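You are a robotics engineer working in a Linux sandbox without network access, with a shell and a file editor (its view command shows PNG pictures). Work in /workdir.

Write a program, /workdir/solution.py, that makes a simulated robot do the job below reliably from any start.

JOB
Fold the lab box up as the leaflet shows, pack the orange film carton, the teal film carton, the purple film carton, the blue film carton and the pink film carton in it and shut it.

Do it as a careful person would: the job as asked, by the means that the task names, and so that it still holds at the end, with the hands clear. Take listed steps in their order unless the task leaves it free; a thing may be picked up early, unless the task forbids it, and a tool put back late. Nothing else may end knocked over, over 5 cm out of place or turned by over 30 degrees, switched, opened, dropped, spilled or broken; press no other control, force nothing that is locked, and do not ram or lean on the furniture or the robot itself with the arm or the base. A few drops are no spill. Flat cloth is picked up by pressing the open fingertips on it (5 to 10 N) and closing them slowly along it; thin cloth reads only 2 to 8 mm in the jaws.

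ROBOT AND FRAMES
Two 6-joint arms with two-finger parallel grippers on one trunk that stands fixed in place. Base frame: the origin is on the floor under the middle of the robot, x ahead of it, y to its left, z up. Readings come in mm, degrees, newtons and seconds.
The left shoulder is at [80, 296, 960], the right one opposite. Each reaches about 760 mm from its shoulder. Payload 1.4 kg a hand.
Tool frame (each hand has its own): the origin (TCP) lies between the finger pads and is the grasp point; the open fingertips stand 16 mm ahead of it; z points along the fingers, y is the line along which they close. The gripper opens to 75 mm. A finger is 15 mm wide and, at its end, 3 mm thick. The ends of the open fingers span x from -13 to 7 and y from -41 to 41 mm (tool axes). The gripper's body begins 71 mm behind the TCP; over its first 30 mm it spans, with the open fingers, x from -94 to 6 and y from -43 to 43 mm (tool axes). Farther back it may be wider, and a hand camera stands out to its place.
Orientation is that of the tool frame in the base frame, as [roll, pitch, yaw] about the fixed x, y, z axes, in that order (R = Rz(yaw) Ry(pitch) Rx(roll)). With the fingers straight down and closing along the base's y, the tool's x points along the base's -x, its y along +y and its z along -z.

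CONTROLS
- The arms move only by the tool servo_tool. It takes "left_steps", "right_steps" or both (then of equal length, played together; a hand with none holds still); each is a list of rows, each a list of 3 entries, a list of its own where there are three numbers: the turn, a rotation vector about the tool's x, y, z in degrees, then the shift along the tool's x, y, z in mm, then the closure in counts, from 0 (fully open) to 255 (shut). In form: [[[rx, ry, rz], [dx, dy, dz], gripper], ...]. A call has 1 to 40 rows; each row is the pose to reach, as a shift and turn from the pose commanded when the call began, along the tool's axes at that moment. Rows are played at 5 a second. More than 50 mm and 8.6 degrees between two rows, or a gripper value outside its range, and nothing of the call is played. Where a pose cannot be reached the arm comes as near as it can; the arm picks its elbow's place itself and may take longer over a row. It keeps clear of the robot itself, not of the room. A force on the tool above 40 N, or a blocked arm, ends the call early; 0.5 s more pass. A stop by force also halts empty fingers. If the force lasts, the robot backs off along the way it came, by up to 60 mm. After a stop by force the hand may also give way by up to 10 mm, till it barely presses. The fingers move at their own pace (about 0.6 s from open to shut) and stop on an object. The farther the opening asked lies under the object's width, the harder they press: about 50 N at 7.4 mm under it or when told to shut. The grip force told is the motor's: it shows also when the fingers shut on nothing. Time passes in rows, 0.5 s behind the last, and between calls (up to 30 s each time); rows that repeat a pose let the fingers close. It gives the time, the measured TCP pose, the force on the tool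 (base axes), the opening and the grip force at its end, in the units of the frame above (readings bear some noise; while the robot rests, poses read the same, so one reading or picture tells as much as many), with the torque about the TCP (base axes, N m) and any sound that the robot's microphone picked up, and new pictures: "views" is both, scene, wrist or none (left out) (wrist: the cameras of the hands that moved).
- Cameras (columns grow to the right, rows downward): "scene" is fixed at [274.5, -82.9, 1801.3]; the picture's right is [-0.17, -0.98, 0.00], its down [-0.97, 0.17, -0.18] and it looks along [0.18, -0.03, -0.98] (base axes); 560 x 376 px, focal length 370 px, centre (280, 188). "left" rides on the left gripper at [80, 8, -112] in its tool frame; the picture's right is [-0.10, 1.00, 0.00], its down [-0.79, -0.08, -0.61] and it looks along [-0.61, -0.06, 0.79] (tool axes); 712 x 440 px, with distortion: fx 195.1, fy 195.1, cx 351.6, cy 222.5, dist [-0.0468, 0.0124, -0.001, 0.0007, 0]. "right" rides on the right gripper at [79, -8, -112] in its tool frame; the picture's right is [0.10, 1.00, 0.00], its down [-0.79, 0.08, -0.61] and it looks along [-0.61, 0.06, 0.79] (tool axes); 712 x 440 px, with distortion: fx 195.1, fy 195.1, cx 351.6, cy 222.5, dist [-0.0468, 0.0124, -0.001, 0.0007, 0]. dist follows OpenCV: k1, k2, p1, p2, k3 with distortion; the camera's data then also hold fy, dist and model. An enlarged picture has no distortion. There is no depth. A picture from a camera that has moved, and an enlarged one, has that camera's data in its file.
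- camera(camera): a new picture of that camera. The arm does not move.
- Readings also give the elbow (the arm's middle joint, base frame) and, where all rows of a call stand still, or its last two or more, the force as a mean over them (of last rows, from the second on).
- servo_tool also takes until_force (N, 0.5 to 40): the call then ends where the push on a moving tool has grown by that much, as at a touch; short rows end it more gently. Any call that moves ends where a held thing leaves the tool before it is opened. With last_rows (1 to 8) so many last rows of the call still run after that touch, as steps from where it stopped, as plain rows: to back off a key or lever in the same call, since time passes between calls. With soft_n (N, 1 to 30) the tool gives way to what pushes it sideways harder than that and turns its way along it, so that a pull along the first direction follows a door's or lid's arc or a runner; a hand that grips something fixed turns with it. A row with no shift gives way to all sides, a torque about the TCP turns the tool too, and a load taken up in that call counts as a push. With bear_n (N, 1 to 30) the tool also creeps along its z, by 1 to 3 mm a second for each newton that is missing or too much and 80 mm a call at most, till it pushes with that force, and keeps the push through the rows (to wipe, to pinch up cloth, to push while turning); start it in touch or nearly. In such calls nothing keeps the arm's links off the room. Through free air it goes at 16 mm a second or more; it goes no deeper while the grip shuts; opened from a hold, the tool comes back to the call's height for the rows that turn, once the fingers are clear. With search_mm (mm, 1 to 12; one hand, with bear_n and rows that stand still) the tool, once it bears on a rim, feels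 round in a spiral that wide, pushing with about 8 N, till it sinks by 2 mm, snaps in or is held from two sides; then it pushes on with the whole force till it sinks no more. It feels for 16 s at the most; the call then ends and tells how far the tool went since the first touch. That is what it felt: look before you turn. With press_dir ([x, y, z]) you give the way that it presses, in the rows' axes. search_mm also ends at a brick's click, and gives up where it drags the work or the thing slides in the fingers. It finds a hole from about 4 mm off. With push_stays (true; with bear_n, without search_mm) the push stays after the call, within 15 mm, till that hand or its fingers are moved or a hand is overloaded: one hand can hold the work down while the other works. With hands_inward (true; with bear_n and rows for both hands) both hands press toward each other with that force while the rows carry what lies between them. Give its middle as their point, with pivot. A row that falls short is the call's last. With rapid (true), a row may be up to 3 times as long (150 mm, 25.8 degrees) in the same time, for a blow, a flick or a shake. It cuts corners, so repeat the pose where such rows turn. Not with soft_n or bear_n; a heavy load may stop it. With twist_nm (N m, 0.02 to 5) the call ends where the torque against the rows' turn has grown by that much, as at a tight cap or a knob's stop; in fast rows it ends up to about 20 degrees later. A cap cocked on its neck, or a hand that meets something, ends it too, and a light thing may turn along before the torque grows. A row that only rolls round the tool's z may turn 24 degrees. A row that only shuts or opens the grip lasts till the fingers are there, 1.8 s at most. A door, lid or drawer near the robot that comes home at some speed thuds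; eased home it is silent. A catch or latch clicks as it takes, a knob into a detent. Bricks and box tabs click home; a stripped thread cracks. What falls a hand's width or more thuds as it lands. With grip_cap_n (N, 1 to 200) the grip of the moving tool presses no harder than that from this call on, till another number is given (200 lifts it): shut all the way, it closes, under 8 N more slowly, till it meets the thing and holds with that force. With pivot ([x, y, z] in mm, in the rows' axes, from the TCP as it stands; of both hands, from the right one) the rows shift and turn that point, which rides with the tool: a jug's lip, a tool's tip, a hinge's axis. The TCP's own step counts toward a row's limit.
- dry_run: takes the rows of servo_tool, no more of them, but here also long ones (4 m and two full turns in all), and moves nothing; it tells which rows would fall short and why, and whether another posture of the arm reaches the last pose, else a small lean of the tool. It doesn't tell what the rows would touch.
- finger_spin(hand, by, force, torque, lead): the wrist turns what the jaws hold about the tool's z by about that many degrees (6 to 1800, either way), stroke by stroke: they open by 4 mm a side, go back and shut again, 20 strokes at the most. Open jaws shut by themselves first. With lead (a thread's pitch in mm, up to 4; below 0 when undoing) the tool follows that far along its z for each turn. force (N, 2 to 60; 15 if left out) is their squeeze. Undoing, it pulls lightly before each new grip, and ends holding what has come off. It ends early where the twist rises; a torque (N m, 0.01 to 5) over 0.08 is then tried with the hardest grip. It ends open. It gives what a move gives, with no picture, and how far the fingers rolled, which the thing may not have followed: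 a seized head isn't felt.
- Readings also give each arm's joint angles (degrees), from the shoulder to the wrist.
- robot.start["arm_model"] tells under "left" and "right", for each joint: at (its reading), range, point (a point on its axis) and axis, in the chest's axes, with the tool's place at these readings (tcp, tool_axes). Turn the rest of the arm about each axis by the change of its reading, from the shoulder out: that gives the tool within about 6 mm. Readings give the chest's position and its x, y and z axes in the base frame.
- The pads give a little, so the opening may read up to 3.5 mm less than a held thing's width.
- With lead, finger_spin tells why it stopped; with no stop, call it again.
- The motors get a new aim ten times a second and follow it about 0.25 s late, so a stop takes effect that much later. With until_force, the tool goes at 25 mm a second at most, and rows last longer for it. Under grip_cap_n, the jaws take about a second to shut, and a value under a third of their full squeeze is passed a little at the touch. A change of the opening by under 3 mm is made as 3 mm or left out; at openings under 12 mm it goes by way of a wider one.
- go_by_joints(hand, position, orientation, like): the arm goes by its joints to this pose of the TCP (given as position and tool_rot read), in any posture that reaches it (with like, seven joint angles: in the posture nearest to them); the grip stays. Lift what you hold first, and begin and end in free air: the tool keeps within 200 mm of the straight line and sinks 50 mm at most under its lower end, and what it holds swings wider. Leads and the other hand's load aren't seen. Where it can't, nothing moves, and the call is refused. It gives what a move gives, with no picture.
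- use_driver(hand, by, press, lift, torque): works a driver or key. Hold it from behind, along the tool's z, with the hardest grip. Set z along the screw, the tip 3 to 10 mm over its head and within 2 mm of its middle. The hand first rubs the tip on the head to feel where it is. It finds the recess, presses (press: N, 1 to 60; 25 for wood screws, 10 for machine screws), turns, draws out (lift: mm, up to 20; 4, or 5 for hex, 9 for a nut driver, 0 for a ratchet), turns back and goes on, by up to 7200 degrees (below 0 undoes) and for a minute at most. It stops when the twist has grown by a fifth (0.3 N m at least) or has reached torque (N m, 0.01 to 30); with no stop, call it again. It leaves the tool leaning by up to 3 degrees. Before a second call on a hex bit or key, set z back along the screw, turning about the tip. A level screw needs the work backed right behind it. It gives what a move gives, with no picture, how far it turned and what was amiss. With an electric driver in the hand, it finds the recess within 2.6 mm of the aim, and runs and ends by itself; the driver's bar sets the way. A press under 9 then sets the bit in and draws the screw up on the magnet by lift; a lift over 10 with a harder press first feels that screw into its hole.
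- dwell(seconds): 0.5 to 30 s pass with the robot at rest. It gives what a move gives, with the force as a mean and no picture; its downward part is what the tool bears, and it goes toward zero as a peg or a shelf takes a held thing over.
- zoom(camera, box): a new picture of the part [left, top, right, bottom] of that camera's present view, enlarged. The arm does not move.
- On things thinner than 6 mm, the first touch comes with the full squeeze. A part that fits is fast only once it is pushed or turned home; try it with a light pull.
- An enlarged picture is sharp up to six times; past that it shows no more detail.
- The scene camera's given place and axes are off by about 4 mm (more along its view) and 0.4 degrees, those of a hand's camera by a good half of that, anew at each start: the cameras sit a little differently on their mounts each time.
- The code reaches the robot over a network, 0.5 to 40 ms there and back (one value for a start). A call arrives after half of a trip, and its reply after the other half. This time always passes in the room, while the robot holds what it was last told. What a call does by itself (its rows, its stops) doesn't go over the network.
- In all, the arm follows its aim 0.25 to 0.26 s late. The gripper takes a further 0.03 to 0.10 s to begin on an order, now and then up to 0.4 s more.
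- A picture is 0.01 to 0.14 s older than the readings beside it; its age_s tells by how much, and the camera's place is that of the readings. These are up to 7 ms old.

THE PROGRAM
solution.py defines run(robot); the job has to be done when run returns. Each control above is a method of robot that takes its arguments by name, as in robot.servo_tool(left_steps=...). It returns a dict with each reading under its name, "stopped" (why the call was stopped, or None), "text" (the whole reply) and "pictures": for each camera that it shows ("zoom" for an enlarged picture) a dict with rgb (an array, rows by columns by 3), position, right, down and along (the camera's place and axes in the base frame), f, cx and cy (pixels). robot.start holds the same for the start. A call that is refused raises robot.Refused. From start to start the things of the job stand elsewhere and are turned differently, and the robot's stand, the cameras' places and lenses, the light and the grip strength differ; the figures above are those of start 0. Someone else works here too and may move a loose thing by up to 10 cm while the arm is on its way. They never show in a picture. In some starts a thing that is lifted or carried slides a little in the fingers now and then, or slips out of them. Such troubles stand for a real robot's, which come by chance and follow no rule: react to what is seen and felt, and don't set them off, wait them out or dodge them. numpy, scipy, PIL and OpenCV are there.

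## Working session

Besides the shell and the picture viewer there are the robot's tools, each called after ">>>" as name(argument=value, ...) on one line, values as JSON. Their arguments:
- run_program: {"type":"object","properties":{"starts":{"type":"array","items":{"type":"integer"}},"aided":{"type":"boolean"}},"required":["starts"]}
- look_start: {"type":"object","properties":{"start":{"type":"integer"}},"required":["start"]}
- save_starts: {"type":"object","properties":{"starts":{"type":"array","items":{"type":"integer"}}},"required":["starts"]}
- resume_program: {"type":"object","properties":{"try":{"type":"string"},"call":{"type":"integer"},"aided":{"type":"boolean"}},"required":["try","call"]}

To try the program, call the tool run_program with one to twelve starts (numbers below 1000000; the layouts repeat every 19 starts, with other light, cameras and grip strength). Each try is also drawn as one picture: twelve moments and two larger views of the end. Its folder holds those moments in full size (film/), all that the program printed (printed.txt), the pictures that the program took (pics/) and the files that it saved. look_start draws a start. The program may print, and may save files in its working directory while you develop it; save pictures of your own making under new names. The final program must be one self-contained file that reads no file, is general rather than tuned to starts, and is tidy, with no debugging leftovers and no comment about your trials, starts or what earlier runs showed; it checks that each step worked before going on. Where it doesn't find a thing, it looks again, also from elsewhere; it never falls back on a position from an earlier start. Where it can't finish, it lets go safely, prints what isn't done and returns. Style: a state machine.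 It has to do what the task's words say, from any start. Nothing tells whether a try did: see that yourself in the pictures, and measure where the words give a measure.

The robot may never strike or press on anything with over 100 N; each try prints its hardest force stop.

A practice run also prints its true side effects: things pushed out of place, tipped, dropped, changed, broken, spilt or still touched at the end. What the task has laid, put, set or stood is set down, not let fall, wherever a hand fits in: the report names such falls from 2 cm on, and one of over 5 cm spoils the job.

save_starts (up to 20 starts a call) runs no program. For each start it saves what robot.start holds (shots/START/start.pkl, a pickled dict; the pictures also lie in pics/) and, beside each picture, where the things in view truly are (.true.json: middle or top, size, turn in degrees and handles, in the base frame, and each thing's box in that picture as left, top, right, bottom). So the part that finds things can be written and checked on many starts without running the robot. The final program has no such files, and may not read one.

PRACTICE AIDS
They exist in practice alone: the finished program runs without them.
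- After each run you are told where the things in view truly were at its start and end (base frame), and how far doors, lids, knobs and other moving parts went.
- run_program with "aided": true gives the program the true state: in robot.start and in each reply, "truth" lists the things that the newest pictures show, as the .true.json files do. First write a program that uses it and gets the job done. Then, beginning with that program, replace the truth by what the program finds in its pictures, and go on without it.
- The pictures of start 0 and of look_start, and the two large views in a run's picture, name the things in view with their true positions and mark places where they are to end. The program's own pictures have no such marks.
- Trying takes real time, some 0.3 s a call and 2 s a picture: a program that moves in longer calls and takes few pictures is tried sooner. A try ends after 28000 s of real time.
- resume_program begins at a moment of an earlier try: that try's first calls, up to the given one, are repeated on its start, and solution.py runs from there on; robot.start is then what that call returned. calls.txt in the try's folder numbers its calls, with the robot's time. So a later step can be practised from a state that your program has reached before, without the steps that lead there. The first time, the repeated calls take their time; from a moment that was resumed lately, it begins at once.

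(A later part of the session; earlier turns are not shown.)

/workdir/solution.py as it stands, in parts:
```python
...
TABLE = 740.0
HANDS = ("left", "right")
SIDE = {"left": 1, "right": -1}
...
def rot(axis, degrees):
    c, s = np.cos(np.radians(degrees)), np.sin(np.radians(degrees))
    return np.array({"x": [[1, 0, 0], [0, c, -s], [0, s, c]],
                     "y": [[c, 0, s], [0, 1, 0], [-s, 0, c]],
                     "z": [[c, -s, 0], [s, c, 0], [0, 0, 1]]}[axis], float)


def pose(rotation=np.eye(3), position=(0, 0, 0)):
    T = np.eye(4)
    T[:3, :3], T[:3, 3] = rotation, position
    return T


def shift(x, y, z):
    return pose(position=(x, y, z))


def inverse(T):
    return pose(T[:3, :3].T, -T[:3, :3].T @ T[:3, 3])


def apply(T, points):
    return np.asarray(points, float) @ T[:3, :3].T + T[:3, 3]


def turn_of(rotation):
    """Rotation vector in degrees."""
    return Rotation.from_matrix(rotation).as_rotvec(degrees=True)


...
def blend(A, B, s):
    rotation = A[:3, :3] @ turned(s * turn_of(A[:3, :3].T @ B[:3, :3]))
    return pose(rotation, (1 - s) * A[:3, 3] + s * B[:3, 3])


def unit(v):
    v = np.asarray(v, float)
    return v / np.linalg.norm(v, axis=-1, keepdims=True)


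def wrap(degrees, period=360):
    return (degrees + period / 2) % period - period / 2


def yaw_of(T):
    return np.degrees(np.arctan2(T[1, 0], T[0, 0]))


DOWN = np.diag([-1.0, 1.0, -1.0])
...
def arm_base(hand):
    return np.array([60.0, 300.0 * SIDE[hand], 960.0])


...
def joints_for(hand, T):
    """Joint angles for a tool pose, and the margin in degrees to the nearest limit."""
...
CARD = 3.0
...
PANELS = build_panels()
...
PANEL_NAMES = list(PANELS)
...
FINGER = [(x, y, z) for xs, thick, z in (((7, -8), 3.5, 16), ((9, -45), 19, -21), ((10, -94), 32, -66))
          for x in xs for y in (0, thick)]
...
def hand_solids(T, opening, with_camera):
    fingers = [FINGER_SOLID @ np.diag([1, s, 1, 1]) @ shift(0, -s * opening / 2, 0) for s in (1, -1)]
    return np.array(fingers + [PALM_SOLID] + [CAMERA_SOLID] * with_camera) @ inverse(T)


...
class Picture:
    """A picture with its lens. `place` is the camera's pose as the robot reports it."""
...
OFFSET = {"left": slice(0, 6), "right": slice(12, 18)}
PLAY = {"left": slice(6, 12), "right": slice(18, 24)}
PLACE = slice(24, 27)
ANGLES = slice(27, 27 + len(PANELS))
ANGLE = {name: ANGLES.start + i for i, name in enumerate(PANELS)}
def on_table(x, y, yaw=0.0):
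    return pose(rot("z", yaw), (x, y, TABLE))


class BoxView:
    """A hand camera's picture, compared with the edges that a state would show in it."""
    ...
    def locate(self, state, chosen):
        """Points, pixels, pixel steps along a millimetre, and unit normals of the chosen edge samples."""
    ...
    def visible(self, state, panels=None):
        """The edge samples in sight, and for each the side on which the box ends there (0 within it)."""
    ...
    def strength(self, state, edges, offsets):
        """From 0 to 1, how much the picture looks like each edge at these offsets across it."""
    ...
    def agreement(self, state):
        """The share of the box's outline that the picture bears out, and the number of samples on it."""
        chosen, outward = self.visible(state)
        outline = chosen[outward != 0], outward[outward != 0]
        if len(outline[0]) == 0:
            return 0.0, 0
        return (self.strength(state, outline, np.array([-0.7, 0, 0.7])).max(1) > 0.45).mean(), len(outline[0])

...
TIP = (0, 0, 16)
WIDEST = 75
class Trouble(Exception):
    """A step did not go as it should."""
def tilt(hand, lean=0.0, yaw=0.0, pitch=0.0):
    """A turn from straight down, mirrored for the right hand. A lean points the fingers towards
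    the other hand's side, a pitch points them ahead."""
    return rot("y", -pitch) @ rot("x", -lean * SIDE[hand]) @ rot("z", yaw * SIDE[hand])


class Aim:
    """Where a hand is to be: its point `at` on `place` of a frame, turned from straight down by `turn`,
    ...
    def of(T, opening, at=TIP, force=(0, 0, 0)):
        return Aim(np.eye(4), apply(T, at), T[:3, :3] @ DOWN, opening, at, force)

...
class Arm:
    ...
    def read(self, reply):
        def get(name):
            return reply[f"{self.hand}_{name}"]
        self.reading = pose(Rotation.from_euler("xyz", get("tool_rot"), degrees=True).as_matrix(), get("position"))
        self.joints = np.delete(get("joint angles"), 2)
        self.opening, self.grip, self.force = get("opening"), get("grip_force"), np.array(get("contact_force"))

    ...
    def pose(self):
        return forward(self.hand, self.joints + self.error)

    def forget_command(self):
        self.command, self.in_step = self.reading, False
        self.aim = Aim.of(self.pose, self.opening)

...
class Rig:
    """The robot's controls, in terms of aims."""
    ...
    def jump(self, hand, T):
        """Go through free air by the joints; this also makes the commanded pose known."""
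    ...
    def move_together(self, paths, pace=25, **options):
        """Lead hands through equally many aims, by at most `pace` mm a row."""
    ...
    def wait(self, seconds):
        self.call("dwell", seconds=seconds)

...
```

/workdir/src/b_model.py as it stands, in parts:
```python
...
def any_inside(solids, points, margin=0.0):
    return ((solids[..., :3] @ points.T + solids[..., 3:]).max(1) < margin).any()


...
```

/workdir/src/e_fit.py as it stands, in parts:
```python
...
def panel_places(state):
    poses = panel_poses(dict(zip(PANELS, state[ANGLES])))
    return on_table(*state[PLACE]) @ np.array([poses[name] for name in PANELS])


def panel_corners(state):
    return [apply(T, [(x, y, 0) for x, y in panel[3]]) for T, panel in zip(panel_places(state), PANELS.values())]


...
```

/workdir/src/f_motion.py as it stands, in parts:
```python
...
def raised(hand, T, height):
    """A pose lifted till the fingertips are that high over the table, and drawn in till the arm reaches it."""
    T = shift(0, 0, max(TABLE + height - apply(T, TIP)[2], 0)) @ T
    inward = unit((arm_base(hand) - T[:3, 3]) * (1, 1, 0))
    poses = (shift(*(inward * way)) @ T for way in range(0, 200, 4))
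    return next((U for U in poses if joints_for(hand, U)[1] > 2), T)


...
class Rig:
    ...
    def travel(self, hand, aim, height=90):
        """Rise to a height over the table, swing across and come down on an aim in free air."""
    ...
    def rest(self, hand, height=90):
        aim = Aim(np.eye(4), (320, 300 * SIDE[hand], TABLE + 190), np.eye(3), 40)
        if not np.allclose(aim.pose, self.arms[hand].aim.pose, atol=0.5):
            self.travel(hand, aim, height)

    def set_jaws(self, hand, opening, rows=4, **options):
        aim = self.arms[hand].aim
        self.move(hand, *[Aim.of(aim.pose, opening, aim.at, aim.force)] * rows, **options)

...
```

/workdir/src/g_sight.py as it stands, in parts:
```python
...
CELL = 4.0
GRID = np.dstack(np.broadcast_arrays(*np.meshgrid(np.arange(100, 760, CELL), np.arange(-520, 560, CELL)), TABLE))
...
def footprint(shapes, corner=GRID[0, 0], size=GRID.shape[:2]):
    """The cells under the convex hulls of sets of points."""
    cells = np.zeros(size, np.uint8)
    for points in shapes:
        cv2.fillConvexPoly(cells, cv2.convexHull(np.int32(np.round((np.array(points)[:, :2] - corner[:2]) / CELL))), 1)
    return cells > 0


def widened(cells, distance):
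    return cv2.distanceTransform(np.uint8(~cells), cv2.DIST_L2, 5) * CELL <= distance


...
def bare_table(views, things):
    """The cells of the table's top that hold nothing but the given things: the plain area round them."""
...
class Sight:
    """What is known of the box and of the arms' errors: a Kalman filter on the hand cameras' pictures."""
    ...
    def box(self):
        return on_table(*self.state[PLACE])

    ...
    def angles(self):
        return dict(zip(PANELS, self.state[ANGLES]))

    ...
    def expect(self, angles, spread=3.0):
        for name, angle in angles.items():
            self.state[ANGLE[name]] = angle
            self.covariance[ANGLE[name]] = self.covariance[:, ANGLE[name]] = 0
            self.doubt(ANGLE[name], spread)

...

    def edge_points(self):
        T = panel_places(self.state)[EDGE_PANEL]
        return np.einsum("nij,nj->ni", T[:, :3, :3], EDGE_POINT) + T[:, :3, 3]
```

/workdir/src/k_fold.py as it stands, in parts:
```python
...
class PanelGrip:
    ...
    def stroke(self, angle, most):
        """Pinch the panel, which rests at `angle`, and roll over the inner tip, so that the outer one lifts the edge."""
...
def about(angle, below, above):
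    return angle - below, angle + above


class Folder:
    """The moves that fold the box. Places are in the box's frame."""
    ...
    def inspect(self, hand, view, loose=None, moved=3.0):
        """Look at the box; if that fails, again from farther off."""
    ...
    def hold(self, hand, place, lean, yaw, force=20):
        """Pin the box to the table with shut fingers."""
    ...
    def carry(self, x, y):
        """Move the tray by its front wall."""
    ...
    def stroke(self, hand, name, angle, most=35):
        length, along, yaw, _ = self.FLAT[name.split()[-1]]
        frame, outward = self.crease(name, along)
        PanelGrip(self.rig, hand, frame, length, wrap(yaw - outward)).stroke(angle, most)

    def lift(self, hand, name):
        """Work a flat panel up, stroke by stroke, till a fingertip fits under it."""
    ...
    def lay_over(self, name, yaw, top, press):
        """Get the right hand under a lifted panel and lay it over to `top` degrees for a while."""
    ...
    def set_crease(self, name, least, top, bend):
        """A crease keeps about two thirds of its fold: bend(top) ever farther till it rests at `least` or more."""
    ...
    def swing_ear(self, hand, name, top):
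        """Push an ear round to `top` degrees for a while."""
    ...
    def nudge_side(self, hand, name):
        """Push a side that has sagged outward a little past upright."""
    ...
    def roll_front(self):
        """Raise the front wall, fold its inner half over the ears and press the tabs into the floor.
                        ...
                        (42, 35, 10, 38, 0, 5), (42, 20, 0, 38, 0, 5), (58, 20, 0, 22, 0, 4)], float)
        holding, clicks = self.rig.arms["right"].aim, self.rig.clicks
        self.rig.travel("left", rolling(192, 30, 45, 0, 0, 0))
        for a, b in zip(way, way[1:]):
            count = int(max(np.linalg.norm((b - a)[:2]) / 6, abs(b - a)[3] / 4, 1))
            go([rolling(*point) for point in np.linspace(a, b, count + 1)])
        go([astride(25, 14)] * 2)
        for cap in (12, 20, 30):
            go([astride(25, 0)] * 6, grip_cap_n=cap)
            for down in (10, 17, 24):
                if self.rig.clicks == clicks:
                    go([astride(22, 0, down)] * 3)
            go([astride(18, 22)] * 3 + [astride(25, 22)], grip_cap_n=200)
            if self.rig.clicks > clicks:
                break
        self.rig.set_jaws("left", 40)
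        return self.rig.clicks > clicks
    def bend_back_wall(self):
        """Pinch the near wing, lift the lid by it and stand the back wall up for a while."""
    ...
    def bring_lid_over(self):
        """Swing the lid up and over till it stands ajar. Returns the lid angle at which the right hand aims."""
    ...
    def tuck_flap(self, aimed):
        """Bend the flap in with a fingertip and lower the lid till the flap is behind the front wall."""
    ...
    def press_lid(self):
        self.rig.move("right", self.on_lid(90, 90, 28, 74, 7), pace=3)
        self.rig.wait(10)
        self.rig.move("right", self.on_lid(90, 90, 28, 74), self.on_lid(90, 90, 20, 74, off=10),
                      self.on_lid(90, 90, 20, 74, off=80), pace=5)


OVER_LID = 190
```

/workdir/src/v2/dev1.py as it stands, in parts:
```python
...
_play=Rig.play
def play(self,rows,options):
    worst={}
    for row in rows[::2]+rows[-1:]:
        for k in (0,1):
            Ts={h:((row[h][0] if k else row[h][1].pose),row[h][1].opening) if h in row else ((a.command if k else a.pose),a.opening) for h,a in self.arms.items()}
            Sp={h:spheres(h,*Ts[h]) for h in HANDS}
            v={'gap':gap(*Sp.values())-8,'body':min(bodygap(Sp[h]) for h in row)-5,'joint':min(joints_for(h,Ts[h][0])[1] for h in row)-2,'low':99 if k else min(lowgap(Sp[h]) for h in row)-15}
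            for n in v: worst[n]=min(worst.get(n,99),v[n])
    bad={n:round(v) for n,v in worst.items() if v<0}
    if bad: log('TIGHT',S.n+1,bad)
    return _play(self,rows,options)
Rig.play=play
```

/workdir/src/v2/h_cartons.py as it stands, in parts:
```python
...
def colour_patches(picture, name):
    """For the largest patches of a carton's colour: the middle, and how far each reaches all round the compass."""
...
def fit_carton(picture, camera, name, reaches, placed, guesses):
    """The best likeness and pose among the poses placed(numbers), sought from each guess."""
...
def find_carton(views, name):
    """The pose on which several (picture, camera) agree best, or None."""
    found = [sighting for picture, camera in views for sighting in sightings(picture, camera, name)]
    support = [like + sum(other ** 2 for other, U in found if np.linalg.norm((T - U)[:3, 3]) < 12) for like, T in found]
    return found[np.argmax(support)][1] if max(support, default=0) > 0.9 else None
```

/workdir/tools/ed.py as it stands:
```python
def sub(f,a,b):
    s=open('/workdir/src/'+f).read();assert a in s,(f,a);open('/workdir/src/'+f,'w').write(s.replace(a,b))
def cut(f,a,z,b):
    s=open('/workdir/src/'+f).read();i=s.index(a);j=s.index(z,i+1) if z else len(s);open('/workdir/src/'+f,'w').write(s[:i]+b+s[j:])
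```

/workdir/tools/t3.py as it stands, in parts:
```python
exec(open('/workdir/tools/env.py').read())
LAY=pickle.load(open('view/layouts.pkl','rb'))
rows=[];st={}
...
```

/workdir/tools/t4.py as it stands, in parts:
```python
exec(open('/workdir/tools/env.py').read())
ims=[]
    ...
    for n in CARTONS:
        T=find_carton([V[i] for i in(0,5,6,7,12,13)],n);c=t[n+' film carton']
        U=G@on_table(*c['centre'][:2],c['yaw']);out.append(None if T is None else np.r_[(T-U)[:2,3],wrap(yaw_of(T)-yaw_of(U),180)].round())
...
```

```bash
cd /workdir && cat > src/m_pack.py <<'E'


# ---------------------------------------------------------------- handling the cartons

ROBOT_FRONT = np.array([(x, y, z) for x in (130, 166) for y in range(-380, 381, 10) for z in (817, 841, 865)], float)
# In the box, in the order of packing: where a carton is lowered, where it is slid to, and its yaw.
PLACES = {LONG: [((-30, -15), (-44, -33), 90), ((30, -15), (44, -33), 90), ((0, -15), (0, -33), 90)],
          SHORT: [((22, 31), (36, 31), 0), ((-37, 31), (-33, 31), 0)]}


def corners_of(name, T):
    return apply(T, CUBE * CARTONS[name][0])


def hand_fits(hand, T, opening, obstacles):
    """Whether the arm reaches a pose, and the hand is clear there of the table and of these points."""
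    return (joints_for(hand, T)[1] > 3 and apply(T, [(112, -24, -100), (112, 24, -100)])[:, 2].min() > TABLE + 16
            and not any_inside(hand_solids(T, opening, True), obstacles))


class Grasp:
    """A way to hold a carton: the tool's pose in the carton's frame."""

    def __init__(self, size, hand, flip, pitch, lean, along, gap):
        self.hand, self.opening, self.exact = hand, size[1] + gap, lean == 0 and abs(pitch) <= 15 and along == 0
        depth = (14 if size == LONG else 12) if self.exact else 18
        turn = rot("z", flip) @ rot("x", lean) @ rot("y", -pitch)
        self.pose = Aim(np.eye(4), (along, 0, size[2] - depth + 5), turn, 0, (0, 0, 11)).pose
        self.cost = abs(pitch) + 3 * abs(lean) + 2 * abs(along) + 3 * (24 - gap)

    def fits(self, T, obstacles, opening=None):
        return all(hand_fits(self.hand, shift(0, 0, up) @ T @ self.pose, opening or self.opening, obstacles) for up in (0, 30))


GRASPS = {size: sorted((Grasp(size, *choice) for choice in product(
    HANDS, (0, 180), (0, 15, 28, 38, -15, -25), (0, 9, -9, 17, -17), (0, 16, -16), (24, 12))), key=lambda grasp: grasp.cost)
    for size in (LONG, SHORT)}


class Packer:
    SURVEY = (((340, 100, 1000), 8), ((400, 190, 980), 25), ((420, 60, 930), 25))   # places and pitches to look from

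    def __init__(self, rig, sight):
        self.rig, self.sight = rig, sight
        self.cartons, self.packed, self.bare = {}, [], None

    def camera_view(self, hand):
        arm = self.rig.arms[hand]
        return self.rig.picture(hand), arm.pose @ arm.mount

    def survey_aims(self, hand):
        return [Aim(np.eye(4), np.multiply(place, (1, SIDE[hand], 1)), tilt(hand, pitch=pitch), WIDEST)
                for place, pitch in self.SURVEY]

    def take_turn(self, hand):
        self.rig.rest(HANDS[hand == "left"], self.clear_height())

    def clear_height(self):
        return max(self.sight.edge_points()[:, 2].max() - TABLE + 35, 90)

    def search(self, names):
        """Look all over the table for cartons."""
        views = []
        for hand in HANDS:
            self.take_turn(hand)
            for aim in self.survey_aims(hand):
                self.rig.travel(hand, aim, self.clear_height())
                views.append(self.camera_view(hand))
        for name in names:
            T = find_carton(views, name)
            if T is None:
                raise Trouble(f"the {name} carton is not to be seen")
            self.cartons[name] = T

    def obstacles(self, name):
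        """Points on all that a hand must not touch while it works on this carton."""
        top = np.array(list(product(np.linspace(-0.5, 0.5, 13), np.linspace(-0.5, 0.5, 6), [1])))
        lid = apply(panel_places(self.sight.state)[PANEL_NAMES.index("lid")],
                    list(product(range(-60, 61, 20), range(-250, -100, 20), [CARD])))
        return np.vstack([ROBOT_FRONT, self.sight.edge_points()[::2], lid,
                          *[apply(T, top * CARTONS[other][0]) for other, T in self.cartons.items() if other != name]])

    def free_spots(self, name, barred, near):
        """Poses on the bare table, outside the barred cells and off the other cartons; the nearest first."""
        others = footprint([corners_of(other, T) for other, T in self.cartons.items() if other != name])
        free, spots = np.uint8(~widened(~self.bare, 6) & ~barred & ~widened(others, 14)), []
        for yaw in range(-90, 90, 15):
            shape = footprint([corners_of(name, pose(rot("z", yaw)))], np.full(2, -12 * CELL), (25, 25))
            room = cv2.erode(free, np.uint8(shape))[::3, ::3] > 0
            spots += [(x, y, yaw) for x, y, _ in GRID[::3, ::3][room]]
        return [on_table(*spot) for spot in sorted(spots, key=near)]

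    def plan_move(self, name, barred, box):
        """A grasp, and a free spot from which a hand could then put the carton into a box at that pose."""
        size, T, obstacles = CARTONS[name][0], self.cartons[name], self.obstacles(name)
        inside = box @ pose(rot("z", PLACES[size][0][2]))
        packing = [grasp for grasp in GRASPS[size] if grasp.exact and grasp.cost < 20
                   and joints_for(grasp.hand, inside @ grasp.pose)[1] > 3]
        for grasp in islice((grasp for grasp in GRASPS[size] if grasp.fits(T, obstacles)), 8):
            x, y, _ = arm_base(grasp.hand)
            spots = self.free_spots(name, barred, lambda spot: np.hypot(spot[0] - x, spot[1] - y)
                                    + 0.3 * np.hypot(*(spot[:2] - T[:2, 3])))
            for spot in spots[:500]:
                if grasp.fits(spot, obstacles, size[1] + 12) and any(next_one.fits(spot, obstacles) for next_one in packing):
                    return grasp, spot
        return None

    def place_in_box(self, name):
        size = CARTONS[name][0]
        *places, yaw = PLACES[size][sum(CARTONS[other][0] == size for other in self.packed)]
        return [self.sight.box @ pose(rot("z", yaw), (*place, CARD)) for place in places]

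    def plan_packing(self, name):
        """A grasp that also fits into the box, and the half turn that the carton is to get there."""
        size, obstacles, place = CARTONS[name][0], self.obstacles(name), self.place_in_box(name)[0]
        for grasp, turn in product(GRASPS[size], (pose(), pose(rot("z", 180)))):
            if (grasp.exact and grasp.fits(self.cartons[name], obstacles)
                    and grasp.fits(shift(0, 0, 25) @ place @ turn, obstacles, size[1])):
                return grasp, turn
        return None

    def settle(self, hand, T, opening):
        """Move to a pose, and make up for what the readings then show to be missing."""
        arm, missing = self.rig.arms[hand], np.zeros(3)
        for _ in range(3):
            self.rig.move(hand, Aim.of(shift(*missing) @ T, opening), pace=10)
            error = apply(T, TIP) - apply(arm.pose, TIP)
            if np.linalg.norm(error[:2]) < 1.5:
                break
            missing += 0.8 * error
        return shift(missing[0], missing[1], 0)

    def pick(self, name, grasp):
        """Take a carton up. Returns its pose in the tool's frame, or None if it no longer lies as planned."""
        hand, arm, planned = grasp.hand, self.rig.arms[grasp.hand], self.cartons[name]
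        self.take_turn(hand)
        self.rig.travel(hand, Aim.of(raised(hand, planned @ grasp.pose, 70), grasp.opening), self.clear_height())
        seen = [(like, T) for like, T in sightings(*self.camera_view(hand), name)
                if like > 0.4 and np.linalg.norm((T - planned)[:3, 3]) < 130]
        if not seen:
            self.search([name])
            return None
        T = max(seen, key=lambda sighting: sighting[0])[1]
        T = self.cartons[name] = T if T[:3, 0] @ planned[:3, 0] > 0 else T @ pose(rot("z", 180))
        if np.linalg.norm((T - planned)[:3, 3]) > 10 or not grasp.fits(T, self.obstacles(name)):
            return None
        lead = self.settle(hand, shift(0, 0, 28) @ T @ grasp.pose, grasp.opening)
        self.rig.move(hand, Aim.of(lead @ T @ grasp.pose, grasp.opening), pace=6)
        if arm.pose[2, 3] - arm.aim.pose[2, 3] > 9:
            return None
        self.rig.set_jaws(hand, 0, rows=8, grip_cap_n=8)
        width = CARTONS[name][0][1]
        if not width - 5 < arm.opening < width + 9:
            self.rig.set_jaws(hand, grasp.opening, grip_cap_n=200)
            return None
        self.rig.move(hand, Aim.of(shift(0, 0, 30) @ arm.aim.pose, 0), Aim.of(raised(hand, arm.aim.pose, 70), 0), pace=10)
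        return self.in_hand(hand, name, inverse(grasp.pose))

    def in_hand(self, hand, name, held):
        """Measure how a carton has slid and tipped between the fingers."""
        arm, picture = self.rig.arms[hand], self.rig.picture(hand)
        if arm.opening < 15:
            raise Trouble(f"the {name} carton slipped out")
        fits = [fit_carton(picture, arm.mount, name, reaches, lambda p: pose(rot("y", p[2]), (p[0], 0, p[1])) @ held, [(0.1, 0.1, 1)])
                for _, reaches in colour_patches(picture, name)[-1:]]
        return held

    def put(self, hand, name, held, lowered, final):
        """Lower a held carton, slide it to its final pose and let go. Returns False if it comes down on something."""
        arm, tool = self.rig.arms[hand], inverse(held)
        lead = self.settle(hand, shift(0, 0, 52 if lowered is not final else 30) @ lowered @ tool, 0)
        self.rig.move(hand, Aim.of(lead @ shift(0, 0, 4) @ lowered @ tool, 0), pace=6)
        if arm.pose[2, 3] - arm.aim.pose[2, 3] > 10:
            return False
        self.rig.move(hand, *[Aim.of(lead @ shift(0, 0, up) @ final @ tool, 0) for up in (3, -2)], pace=4)
        self.rig.set_jaws(hand, arm.opening + 7, grip_cap_n=200)
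        self.rig.move(hand, Aim.of(shift(0, 0, 35) @ arm.aim.pose, arm.aim.opening), pace=7)
        self.cartons[name] = final
        return True

    def move(self, name, grasp, spot):
        held = self.pick(name, grasp)
        if held is not None:
            self.rig.travel(grasp.hand, Aim.of(raised(grasp.hand, spot @ inverse(held), 70), 0), self.clear_height())
            if not self.put(grasp.hand, name, held, spot, spot):
                raise Trouble(f"the {name} carton came down on something")

    def pack(self, name, grasp, turn):
        hand, held = grasp.hand, self.pick(name, grasp)
        if held is None:
            return
        for _ in range(3):
            self.rig.travel(hand, Aim.of(raised(hand, self.place_in_box(name)[0] @ turn @ inverse(held), 90), 0), self.clear_height())
            self.sight.look(hand)
            held = self.in_hand(hand, name, held)
            if self.put(hand, name, held, *[place @ turn for place in self.place_in_box(name)]):
                self.packed.append(name)
                return
        raise Trouble(f"the {name} carton does not go in")
E
cat > src/z_job.py <<'E'


# ---------------------------------------------------------------- the job, as a state machine

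TRAY_AT, LID_AT, FAR_WING_AT, PACK_AT = (352, 40), (360, 100), (325, 100), (345, 20)
# Where the box and the hands come lower than a carton's top while the box is folded, as x and y ranges.
WORK_AREAS = (((150, 505), (-300, 250)), ((150, 525), (-70, 90)), ((230, 420), (250, 390)))


class Job:
    """Each state does one step, checks it and names the next state. After trouble it is entered anew."""

    def __init__(self, robot):
        self.rig = Rig(robot)
        self.sight = Sight(self.rig)
        self.folder, self.packer = Folder(self.rig, self.sight), Packer(self.rig, self.sight)

    def run(self, state="survey"):
        troubles = 0
        while state != "done":
            try:
                state, troubles = getattr(self, state)(), 0
            except Trouble as trouble:
                troubles += 1
                self.withdraw()
                if troubles == 3:
                    print(f"Not done: '{state.replace('_', ' ')}' and all that follows it, because {trouble}.")
                    return
        print("The box is folded, packed and shut.")

    def withdraw(self):
        """Let go of the box and take both hands away."""
        for hand in sorted(HANDS, key=lambda hand: -self.rig.arms[hand].aim.force[2]):
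            arm = self.rig.arms[hand]
            for _ in range(3):
                try:
                    self.rig.move(hand, *[Aim.of(arm.pose, arm.opening + 14 * (arm.opening > 1))] * 4, grip_cap_n=200)
                    self.rig.rest(hand, self.packer.clear_height())
                    break
                except Trouble:
                    continue

    def survey(self):
        """Find the blank and the cartons, and learn each arm's errors from views of the blank."""
        rig, sight, views = self.rig, self.sight, []
        for hand in HANDS:
            rig.jump(hand, pose(DOWN, (300, 300 * SIDE[hand], 980)))
        for hand in HANDS:
            overview, *others = self.packer.survey_aims(hand)
            for aim in (overview, *others):
                rig.travel(hand, aim)
                if sight.look(hand, moved=0, turned_by=180):
                    views.append(sight.last)
                    break
            else:
                raise Trouble("the blank is not to be seen")
            self.measure_mount(hand)
            closer = [Aim(np.eye(4), np.multiply(place, (1, SIDE[hand], 1)), tilt(hand, *turn), WIDEST) for place, turn in (
                ((390, 70, 830), (0, -75)), ((350, 170, 850), (40, 0)), ((340, 110, 860), (15, 60)), ((330, 110, 880), (0, -20, 30)))]
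            for aim in closer + others:
                rig.travel(hand, aim)
                if sight.look(hand, moved=0):
                    views.append(sight.last)
            rig.rest(hand)
        views = [(view, sight.redone(view, state)) for view, state in views]
        for name in CARTONS:
            self.packer.cartons[name] = find_carton([(view.picture, view.camera(state)) for view, state in views], name)
            if self.packer.cartons[name] is None:
                self.packer.search([name])
        things = panel_corners(sight.state) + [corners_of(name, T) for name, T in self.packer.cartons.items()]
        self.packer.bare = bare_table(views, footprint(things))
        return "clear_space"

    def measure_mount(self, hand):
        """Find the camera's place on the hand from its view of the fingertips over the card."""
        arm, found = self.rig.arms[hand], []
        for along in ((90, 60, 20) if hand == "left" else (-190, -150, -60)):
            x, y, _ = apply(self.sight.box, (20, along, 0))
            T = Aim(np.eye(4), (max(x - 45, 290), y, TABLE + 65), np.eye(3), WIDEST).pose
            self.rig.travel(hand, Aim.of(raised(hand, T, 0), WIDEST), 60)
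            picture = Picture(self.rig.call("zoom", camera=hand, box=[275, 155, 430, 250])["pictures"]["zoom"])
            mount = mount_from_fingertips(picture, arm.mount, WIDEST)
            if mount is not None and np.linalg.norm(mount - arm.mount) < 10:
                found.append(mount)
        if found:
            arm.mount = np.median(found, axis=0)

    def blank_on_its_way(self):
        steps = np.repeat([self.sight.state], 8, axis=0)
        steps[:, PLACE] = np.linspace(self.sight.state[PLACE], (*TRAY_AT, 0), 8)
        return footprint([np.vstack(panel_corners(state)) for state in steps])

    def clear_space(self):
        """Move the cartons that lie where the box is to be folded."""
        packer = self.packer
        barred = footprint([list(product(*area)) for area in WORK_AREAS]) | widened(self.blank_on_its_way(), 10)
        for _ in range(25):
            in_the_way = [name for name, T in packer.cartons.items() if (footprint([corners_of(name, T)]) & barred).any()]
            if not in_the_way:
                return "place_blank"
            middle = footprint(panel_corners(self.sight.state)[:1])
            for allowed, name in product((~widened(barred, 8), middle), in_the_way):
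                plan = packer.plan_move(name, ~allowed, on_table(*PACK_AT))
                if plan:
                    packer.move(name, *plan)
                    break
        raise Trouble("there is no room to fold the box")

    def place_blank(self):
        """Slide the blank under two fingertips to where both hands reach all of it."""
        rig, sight, goal = self.rig, self.sight, on_table(*TRAY_AT)
        for _ in range(8):
            start = sight.box
            if np.abs((start - goal)[:2, 3]).max() < 7 and abs(yaw_of(start)) < 3:
                return "lift_sides"

            def finger(hand, s, up=0, press=0, pull=0):
                spot = (np.clip(330 - apply(start, (0, along[hand], 0))[0], 20, 75), along[hand], 1 + up)
                way = unit(apply(goal, spot) - apply(start, spot) + 1e-6)
                turn = tilt(hand, 20, -70)
                return Aim(np.eye(4), apply(blend(start, goal, s), spot), turn, 0, force=pull * way - (0, 0, press))

            along = {"left": 95, "right": -115}
            for hand in sorted(HANDS, key=lambda hand: abs(rig.arms[hand].pose[1, 3])):
                rig.travel(hand, finger(hand, 0, 60))
            sight.look("left")
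            if np.linalg.norm((sight.box - start)[:2, 3]) > 15:
                return "clear_space"
            rig.move_together({hand: [finger(hand, 0, 12), finger(hand, 0, 0, 6),
                                      *[finger(hand, s, 0, 7, 4) for s in (0, 0.25, 0.5, 0.75, 1, 1)],
                                      finger(hand, 1, 0, 6), finger(hand, 1, 30)] for hand in HANDS}, pace=6)
            sight.state[PLACE] = *TRAY_AT, 0
            rig.rest("right")
            self.folder.inspect("left", "front", moved=25)
        raise Trouble("the blank does not slide")

    def lift_sides(self):
        self.rig.rest("right")
        self.folder.inspect("left", "tray")
        for name in ("far side", "near side"):
            self.folder.lift("left", name)
        return "fold_sides"

    def fold_sides(self):
        folder = self.folder
        folder.hold("left", (-4, 50, CARD), 33, -90)
        for name in ("far side", "near side"):
            folder.set_crease(name, 84, 145, lambda top: folder.lay_over(name, 65, top, 9))
        return "fold_ears"

    def fold_ears(self):
        folder = self.folder
        for hand, holder, end in (("right", "left", "back"), ("left", "right", "front")):
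            if not self.rig.arms[holder].aim.force.any():
                self.rig.rest(holder)
                self.rig.rest(hand)
                folder.hold(holder, (-4, 50 * SIDE[holder], CARD), 33, -90)
            for name, top in ((f"far {end} ear", 130), (f"near {end} ear", 138)):
                folder.set_crease(name, 78, top, lambda top: folder.swing_ear(hand, name, top))
        for name in ("far side", "near side"):
            folder.set_crease(name, 84, 0, lambda top: folder.nudge_side("left", name))
        return "roll_front_wall"

    def roll_front_wall(self):
        folder = self.folder
        if not self.rig.arms["right"].aim.force.any():
            folder.hold("right", (-4, -50, CARD), 33, -90)
        folder.inspect("left", "front")
        for angle in (0, 10):
            folder.stroke("left", "rim", angle, 25)
        folder.inspect("left", "front", {"inner": (0, 25)})
        if not folder.roll_front():
            raise Trouble("the tabs did not click")
        self.sight.expect({"front": 90, "rim": 88, "inner": 92, "far side": 90, "near side": 90,
                           "far front ear": 90, "near front ear": 90}, 1)
        folder.inspect("left", "front")
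        return "square_back_ears"

    def square_back_ears(self):
        """The sides are firm now. The back wall can rise only if the ears are out of its way."""
        folder, ears = self.folder, ("far back ear", "near back ear")
        self.rig.rest("left")
        self.rig.rest("right")
        folder.hold("left", (0, 68, 49), 45, 0, 18)
        folder.inspect("right", "tray", {name: about(folder.angle(name), 20, 20) for name in ears})
        for name, top in zip(ears, (133, 142)):
            folder.set_crease(name, 86, top, lambda top: folder.swing_ear("right", name, top))
        return "crease_lid"

    def crease_lid(self):
        """Crease the flap and the wings while the lid still lies on the table."""
        folder = self.folder
        for place, panels in ((LID_AT, (("flap", 58, 112, 0, 4), ("near wing", 87, 152, 60, 6))),
                              (FAR_WING_AT, (("far wing", 87, 150, 50, 6),))):
            if all(folder.angle(name) > least - 6 for name, least, *_ in panels):
                continue
            folder.carry(*place)
            self.rig.rest("left")
            folder.inspect("right", "flap")
            for name, *_ in panels:
                folder.lift("right", name)
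            self.rig.rest("right")
            folder.hold("left", (0, -150, CARD), 35, -20)
            for name, least, top, yaw, press in panels:
                folder.set_crease(name, least, top, lambda top: folder.lay_over(name, yaw, top, press))
        return "raise_back_wall"

    def raise_back_wall(self):
        self.folder.carry(*PACK_AT)
        self.folder.inspect("right", "wing")
        self.rig.rest("right")
        self.folder.set_crease("back", 25, 90, lambda top: self.folder.bend_back_wall())
        return "pack"

    def pack(self):
        packer = self.packer
        for _ in range(30):
            left = [name for name in CARTONS if name not in packer.packed]
            if not left:
                return "shut"
            due = [name for name in left if CARTONS[name][0] == CARTONS[left[0]][0]]
            barred = widened(footprint(panel_corners(self.sight.state)), 30)
            options = [(packer.pack, name, packer.plan_packing) for name in due]
            options += [(packer.move, name, lambda name: packer.plan_move(name, barred, self.sight.box)) for name in left]
            for act, name, planner in options:
                plan = planner(name)
                if plan:
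                    act(name, *plan)
                    break
        raise Trouble("a carton is out of reach")

    def shut(self):
        folder = self.folder
        self.rig.rest("right", OVER_LID)
        folder.tuck_flap(folder.bring_lid_over())
        folder.press_lid()
        self.rig.rest("right")
        folder.inspect("left", "front", {"lid": (30, 98)})
        self.rig.rest("left")
        return "done"


def run(robot):
    Job(robot).run()
E
python3 - <<'E'
exec(open('/workdir/tools/ed.py').read())
sub('g_sight.py','    def edge_points','''    def redone(self, view, state):
        """An earlier fit of the box at rest, with the arm's errors changed so that the box lies where it is now known to."""
        camera = self.box @ inverse(on_table(*state[PLACE])) @ view.camera(state)
        state = self.state.copy()
        state[PLAY[view.hand]] = (joints_for(view.hand, camera @ inverse(view.mount))[0]
                                  - view.postures[view.hand][0] - state[OFFSET[view.hand]])
        return state

    def edge_points''')
E
cat > src/dev0.py <<'E'

import pickle, time, sys, os, traceback, copy
np.set_printoptions(precision=1,suppress=True,linewidth=200)
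LOG=open('log.txt','w');VERB=0;STOP=None;FATAL=True
def log(*a): print(*a,file=LOG,flush=True)
NAMES={'left side':'far side','right side':'near side','front wall':'front','wall top':'rim','inner wall':'inner','back wall':'back','lid flap':'flap','lid':'lid','left lid wing':'far wing','right lid wing':'near wing','left front ear':'far front ear','right front ear':'near front ear','left back ear':'far back ear','right back ear':'near back ear'}
def ab(n): return n if ' ' not in n else ''.join(w[0] for w in n.split()).upper()
class Spy:
    def __init__(s,robot): s.r=robot;s.start=robot.start;s.Refused=robot.Refused;s.n=0;s.t=0;s.ang={};s.things={};s.seen=[];s.G=np.eye(4);s.note(robot.start)
    def note(s,r):
        s.t=r.get('time_s',s.t)
        if r.get('truth'): s.seen=[NAMES[t['name'][8:]] for t in r['truth'] if t['name'][8:] in NAMES]
        for t in r.get('truth',[]):
            s.things[t['name']]=t
            if t['name'][8:] in NAMES: s.ang[NAMES[t['name'][8:]]]=t['now']
    def true(s,n):
        t=s.things.get(n if n=='lab box' else n+' film carton')
        return np.eye(4) if t is None else s.G@pose(rot('z',t['yaw']-180),t['centre'][:2]+[t['foot_top_z'][0]])
    def __getattr__(s,f):
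        def call(**k):
            r=getattr(s.r,f)(**k);s.n+=1;s.note(r)
            for l in r['text'].split('\n'):
                if not l.startswith(('stops so','time','left_','right_','chest','left joints','right joints')) and f not in('camera','zoom','dry_run'): log('  TEXT',s.n,l.replace('; the commanded pose is now the measured one','')[:150],where())
            return r
        return call
def where(tb=None): return '>'.join(f.name for f in (tb or traceback.extract_stack()) if f.name not in('run','<module>','move_together','play','call','w','where','<lambda>','main','move','dplay'))[-70:]
def brief(T,p=360): return np.r_[T[:3,3],wrap(yaw_of(T),p)].round().astype(int)
def wrapm(cls,name,after=None,before=None):
    f=getattr(cls,name)
    def w(self,*a,**k):
        if before: before(self,*a,**k)
        r=f(self,*a,**k)
        if after: after(self,r,*a,**k)
        return r
    setattr(cls,name,w)
def save(tag):
    JOB.rig.robot=None;last=JOB.sight.__dict__.pop('last',None)
    pickle.dump((JOB,{k:v for k,v in vars(S).items() if k not in('r','start','Refused')}),DUMP(open('st_%d.pkl'%S.n,'wb')));JOB.rig.robot=S;JOB.sight.last=last;log('#',tag,S.n,'t=%d'%S.t)
def flat(o):
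    if isinstance(o,(Job,Rig,Sight,Folder,Packer,Arm,Aim)): return ('OBJ',type(o).__name__,{k:flat(v) for k,v in vars(o).items() if k not in('robot','last') and not(k in('rig','sight') and not isinstance(o,Job))})
    return {k:flat(v) for k,v in o.items()} if isinstance(o,dict) else o
def unflat(o):
    if isinstance(o,tuple) and len(o)==3 and isinstance(o[0],str) and o[0]=='OBJ':
        c=globals()[o[1]];x=c.__new__(c);vars(x).update({k:unflat(v) for k,v in o[2].items()});return x
    return {k:unflat(v) for k,v in o.items()} if isinstance(o,dict) else o
def save(tag):
    pickle.dump((flat(JOB),{k:v for k,v in vars(S).items() if k not in('r','start','Refused')},tag),open('st_%d.pkl'%S.n,'wb'));log('#',tag,S.n,'t=%d'%S.t)
def restore(f,robot):
    global S,JOB
    j,s,tag=pickle.load(open(f,'rb'));S=Spy(robot);vars(S).update(s);JOB=unflat(j);JOB.rig.robot=S
    for o in(JOB.sight,JOB.folder,JOB.packer): o.rig=JOB.rig
    JOB.folder.sight=JOB.packer.sight=JOB.sight;return tag
class Halt(Exception): pass
def overlay(view,state,k=2):
    im=cv2.resize(np.clip(255*(view.picture.rgb/np.percentile(view.picture.rgb,98))**.7,0,255).astype(np.uint8),None,fx=k,fy=k,interpolation=cv2.INTER_CUBIC)
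    e=view.visible(state)
    if len(e[0]):
        u=view.locate(state,e[0])[1];g=view.strength(state,e,np.array([0.]))[:,0]
        for p,o,v in zip(u,e[1],g): cv2.circle(im,tuple(np.int32(((p+.5)*k-.5)*8)),7,((0,255,0) if o else (0,200,255)) if v>.4 else ((255,0,0) if o else (0,0,255)),-1,cv2.LINE_AA,3)
    return im
def packpic(p): return {**vars(p),'rgb':cv2.imencode('.png',p.rgb.astype(np.uint8))[1]}
def loadpic(d): p=Picture.__new__(Picture);vars(p).update(d);p.rgb=np.float32(cv2.imdecode(p.rgb,1));return p
def load_look(f):
    import types
    d=pickle.load(open(f,'rb'))
    return BoxView(loadpic(d['p']),d['hand'],{h:types.SimpleNamespace(joints=q,opening=o,mount=d['mount']) for h,(q,o) in d['postures'].items()}),d
def instrument():
    pre={}
    def b(self,hand,*a,**k): pre.update(prior=self.state.copy(),cov=self.covariance.copy(),old=dict(self.postures),args=(a,k))
    def a(self,ok,hand,loose=None,*a,**k):
        view,state=self.last;loose=loose or {}
        pickle.dump(dict(pre,p=packpic(view.picture),hand=hand,mount=view.mount,postures=view.postures,state=state,ang=dict(S.ang),seen=S.seen,things=S.things,G=S.G,where=where()),open('look_%d.pkl'%S.n,'wb'))
        g,n=view.agreement(state);d=brief(inverse(S.true('lab box'))@on_table(*state[PLACE]))[[0,1,3]]*bool(S.things)
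        bad=['%s %.0f/%s'%(ab(k),state[ANGLE[k]],'%.0f'%S.ang[k] if k in S.seen else '?') for k in PANELS if k in loose or k in S.seen and abs(state[ANGLE[k]]-S.ang[k])>6 and k not in('rim','inner')]
        if VERB or bad or g<.7 or not ok or (abs(d).max()>6 and 'survey' not in where()): log('  look',S.n,hand[0],'' if ok else 'NO','%.2f'%g,n,d if abs(d).max()>3 else '',*bad)
    wrapm(Sight,'look',a,b)
    def enter(name):
        def f(self):
            if name=='clear_space' and S.things and np.allclose(S.G,np.eye(4)): S.G=self.sight.box@inverse(S.true('lab box'))
            save(name)
            if name==STOP: raise Halt
        return f
    for n in 'clear_space place_blank lift_sides fold_sides fold_ears roll_front_wall square_back_ears crease_lid raise_back_wall pack shut'.split(): wrapm(Job,n,None,enter(n))
    def tr(self):
        e=sys.exc_info()[1];log('TROUBLE',S.n,e,where(traceback.extract_tb(e.__traceback__)) if e else '')
        if FATAL: raise Halt
    wrapm(Job,'withdraw',None,tr)
    wrapm(Folder,'lay_over',None,lambda s,n,y,t,p:log(' lay',ab(n),round(t)))
    wrapm(Folder,'swing_ear',None,lambda s,h,n,t:log(' ear',ab(n),round(t)))
    wrapm(Packer,'pick',lambda s,r,n,g:log('  ->',r is not None,'%.1f'%s.rig.arms[g.hand].opening,s.rig.arms[g.hand].grip),lambda s,n,g:log(' pick',S.n,n,g.hand[0],'cost',g.cost,brief(s.cartons[n])))
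    def put(s,r,h,n,held,lo,fin):
        if S.things: S.camera(camera=h)
        log('  put',S.n,r,brief(fin),brief(inverse(fin)@S.true(n),180) if S.things else '')
    wrapm(Packer,'put',put)
    def ih(s,r,h,n,held):
        a=s.rig.arms[h];pickle.dump(dict(p=packpic(pre['pic']),mount=a.mount,name=n,held=held,tool=a.pose,true=S.true(n),t=S.things.get(n+' film carton'),opening=a.opening),open('hand_%d.pkl'%S.n,'wb'))
        D=inverse(held)@r;log('  held',S.n,D[:3,3],turn_of(D[:3,:3]).round(),*((brief(inverse(a.pose@r)@S.true(n),180),S.things[n+' film carton']['tilt']) if S.things else ()))
    wrapm(Rig,'picture',lambda s,r,c:pre.update(pic=r));wrapm(Packer,'in_hand',ih)
    global mount_from_fingertips
    m0=mount_from_fingertips
    def mount_from_fingertips(p,m,o):
        r=m0(p,m,o);print('mount',S.n,r is not None and (r-m)[:3,3],end=' ',file=LOG);return r
def run(robot):
    global S,JOB
    import glob;instrument()
    try:
        if robot.start['time_s']<.1: S=Spy(robot);JOB=Job(S);JOB.run()
        else:
            def near(f):
                j,s,_=pickle.load(open(f,'rb'));A=j[2]['rig'][2]['arms']
                return abs(s['t']-robot.start['time_s'])<3 and all(np.abs(A[h][2]['reading'][:3,3]-robot.start[h+'_position']).max()<2 for h in HANDS)
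            if 'left_position' not in robot.start: robot.start=robot.dwell(seconds=.5)
            f='/workdir/runs/%s/st_%s.pkl'%tuple(FROM.split('@'));tag=restore(f,robot);JOB.rig.wait(.5);go(tag)
    except Halt: pass
    except Exception as e: log('CRASH',repr(e)[:300],[(f.name,f.lineno) for f in traceback.extract_tb(e.__traceback__)][1:])
    if S.things: S.camera(camera='scene')
    log('END',S.n,'t=%d'%S.t,*['%s %.0f'%(ab(k),v) for k,v in S.ang.items() if abs(v)>2])
def go(tag): JOB.run(tag)
E
python3 - <<'E'
exec(open('/workdir/tools/ed.py').read())
cut('dev0.py','def save(tag):\n    JOB.rig.robot=None','def flat','')
cut('dev0.py','            def near(f):',"            f='/workdir/runs",'')
sub('dev0.py',"if robot.start['time_s']<.1:","if not FROM:")
sub('dev0.py',"STOP=None;","STOP=FROM=None;")
sub('dev1.py',"def play(self","def dplay(self");sub('dev1.py',"Rig.play=play","Rig.play=dplay");sub('dev1.py',"log('TIGHT',S.n+1,bad)","log('  TIGHT',S.n+1,bad,where())")
E
cat > mk <<'E'
#!/bin/bash
# ./mk 'STOP="x";FROM="074_start5@100"' [extra.py]
cd /workdir; cat src/[a-z]_*.py src/dev0.py src/dev1.py > solution.py; echo "$1" >> solution.py; [ -n "$2" ] && cat src/$2.py >> solution.py; python3 -m py_compile solution.py
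E
cat > tools/dry.py <<'E'
exec(open('/workdir/tools/env.py').read())
import types
LAY=pickle.load(open('view/layouts.pkl','rb'));FULL=sys.argv[1]=='full'
seen={};LOW=[]
def log(*a):
    if a[0]=='  TIGHT':
        for n,v in a[2].items(): seen.setdefault(a[3],{})[n]=min(v,seen.get(a[3],{}).get(n,0))
def setarm(a,T,o): a.joints=joints_for(a.hand,T)[0];a.reading=T;a.opening=max(o,HELD[0]);a.grip=30
HELD=[2.5]
HP=np.array([(x,y,z) for x,y,z in FINGER]);HP=np.array([a+(b-a)*s for a in HP for b in HP for s in(0,.25,.5)])
PP=np.array([(x,y,z) for x in(-94,14) for y in(-56,56) for z in range(-58,-160,-8)]+[(112,y,z) for y in(-24,24) for z in(-100,-120,-145)])
def _play(self,rows,options):
    for row in rows:
        for h,(T,aim) in row.items():
            if FULL:
                P=apply(aim.pose,np.vstack([PP]+[(HP+(0,aim.opening/2,0))*(1,s,1) for s in(1,-1)]))
                if PHASE[0]: LOW.append(P[P[:,2]<783])
            if any(f.name=='travel' for f in traceback.extract_stack()) and any_inside(hand_solids(aim.pose,aim.opening,True),JOB.sight.edge_points(),1) and apply(aim.pose,TIP)[2]>770: seen.setdefault(where(),{})['BOX']=1
    for h,(T,aim) in rows[-1].items():
        a=self.arms[h];a.command,a.aim=T,aim;setarm(a,aim.pose,aim.opening)
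    if options.get('grip_cap_n')==12: self.clicks+=1
    if 'grip_cap_n' in options: HELD[0]=33 if options['grip_cap_n']<12 else 2.5;a.opening=max(aim.opening,HELD[0])
Rig.call=lambda *a,**k:{'stopped':None,'text':''}
def look(self,hand,loose=None,*a,**k):
    w=where()
    for n in loose or {}:
        self.state[ANGLE[n]]=min(self.angles[n]+14,40) if 'lift>' in w else {'flap':62,'back':33,'lid':0 if 'bend' in w else 65,'inner':7}.get(n,90)
    return True
Sight.look=look
Packer.camera_view=lambda *a:(0,0);Packer.in_hand=lambda s,h,n,held:held
def sightings(p,c,n): return [(1,JOB.packer.cartons[n])]
PHASE=[0];S=types.SimpleNamespace(n=0)
wrapm(Job,'lift_sides',None,lambda s:PHASE.__setitem__(0,1));wrapm(Job,'pack',None,lambda s:PHASE.__setitem__(0,0))
wrapm(Packer,'move',None,lambda s,n,g,sp:out.append('%s:%s%d%s'%(n[:2],g.hand[0],g.cost,brief(sp)[[0,1,3]])));wrapm(Packer,'pack',None,lambda s,n,g,t:out.append('%s:%s%d'%(n[:2].upper(),g.hand[0],g.cost)))
def wd(self): out.append('TROUBLE %s'%sys.exc_info()[1]);raise Halt
Job.withdraw=wd
if not FULL:
    def skip(self):
        self.sight.state[PLACE]=*PACK_AT,0;self.sight.state[ANGLES]=90;self.sight.expect({'floor':0,'back':33,'lid':0,'flap':62});out.append('|')
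        for h in HANDS: self.rig.arms[h].aim=Aim(np.eye(4),(320,300*SIDE[h],930),np.eye(3),40);self.rig.arms[h].command=self.rig.arms[h].aim.pose;setarm(self.rig.arms[h],self.rig.arms[h].aim.pose,40)
        return 'pack'
    Job.lift_sides=skip;Job.shut=lambda s:'done'
_print=print
for s in map(int,sys.argv[2:] or range(19)):
    R=types.SimpleNamespace(start=pickle.load(open('shots/%d/start.pkl'%s,'rb')));JOB=Job(R);L=LAY[s];out=[];t0=time.time()
    for h in HANDS: a=JOB.rig.arms[h];setarm(a,pose(DOWN,(320,300*SIDE[h],946)),40);a.forget_command()
    JOB.sight.state[PLACE]=*L['lab box'][0][:2],wrap(L['lab box'][1]-180)
    JOB.packer.cartons={n:on_table(*L[n+' film carton'][0][:2],L[n+' film carton'][1]) for n in CARTONS}
    f=glob.glob('view/bare_%d.npy'%s);C=np.array([T[:2,3] for T in JOB.packer.cartons.values()])
    JOB.packer.bare=np.load(f[0]) if f else (GRID[...,0]>250)&(GRID[...,0]<max(585,np.sort(C[:,0])[-2]+20))&(GRID[...,1]<385)&(GRID[...,1]>min(-200,C[:,1].min()-20))
    print=lambda *a:None
    try: JOB.run('clear_space')
    except Halt: pass
    print=_print;print(s,*out,'%.0fs'%(time.time()-t0))
    for k,v in seen.items(): print('    ',k,v)
    seen.clear()
if FULL:
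    P=np.vstack(LOW)
    print([(y,*np.percentile(P[abs(P[:,1]-y)<20,0],(0,100)).astype(int).tolist()) for y in range(-400,440,40) if (abs(P[:,1]-y)<20).any()],P[:,1].min(),P[:,1].max())
E
python3 tools/dry.py full 5
```

```text
5 te:r15[ 532 -232  -90] pu:l0[448 320 -90] bl:r0[ 544 -148  -90] pi:r15[556 -76 -90] OR:l15 TE:r0 PU:l0 BL:r0 PI:r15 23s
     fold_sides>set_crease>lay_over>travel {'joint': -3}
     fold_sides>set_crease>lay_over {'body': -9, 'joint': -3}
     crease_lid>carry>inspect>travel>_play {'BOX': 1}
     crease_lid>set_crease>lay_over>inspect>travel {'gap': -1}
     pack>pack>travel {'joint': 0}
     pack>pack>pick>take_turn>rest>travel {'joint': 0}
     pack>pack>pick>travel {'joint': 0}
     shut>rest>travel {'joint': 0}
[(-360, 245, 293), (-320, 245, 293), (-240, 231, 469), (-200, 234, 484), (-160, 225, 499), (-120, 202, 487), (-80, 213, 510), (-40, 207, 534), (0, 192, 520), (40, 192, 511), (80, 290, 414), (120, 240, 467), (160, 235, 486), (200, 248, 472), (240, 308, 391), (280, 304, 412), (320, 304, 412), (360, 304, 412)] -359.5889448140526 346.5512985522207
```

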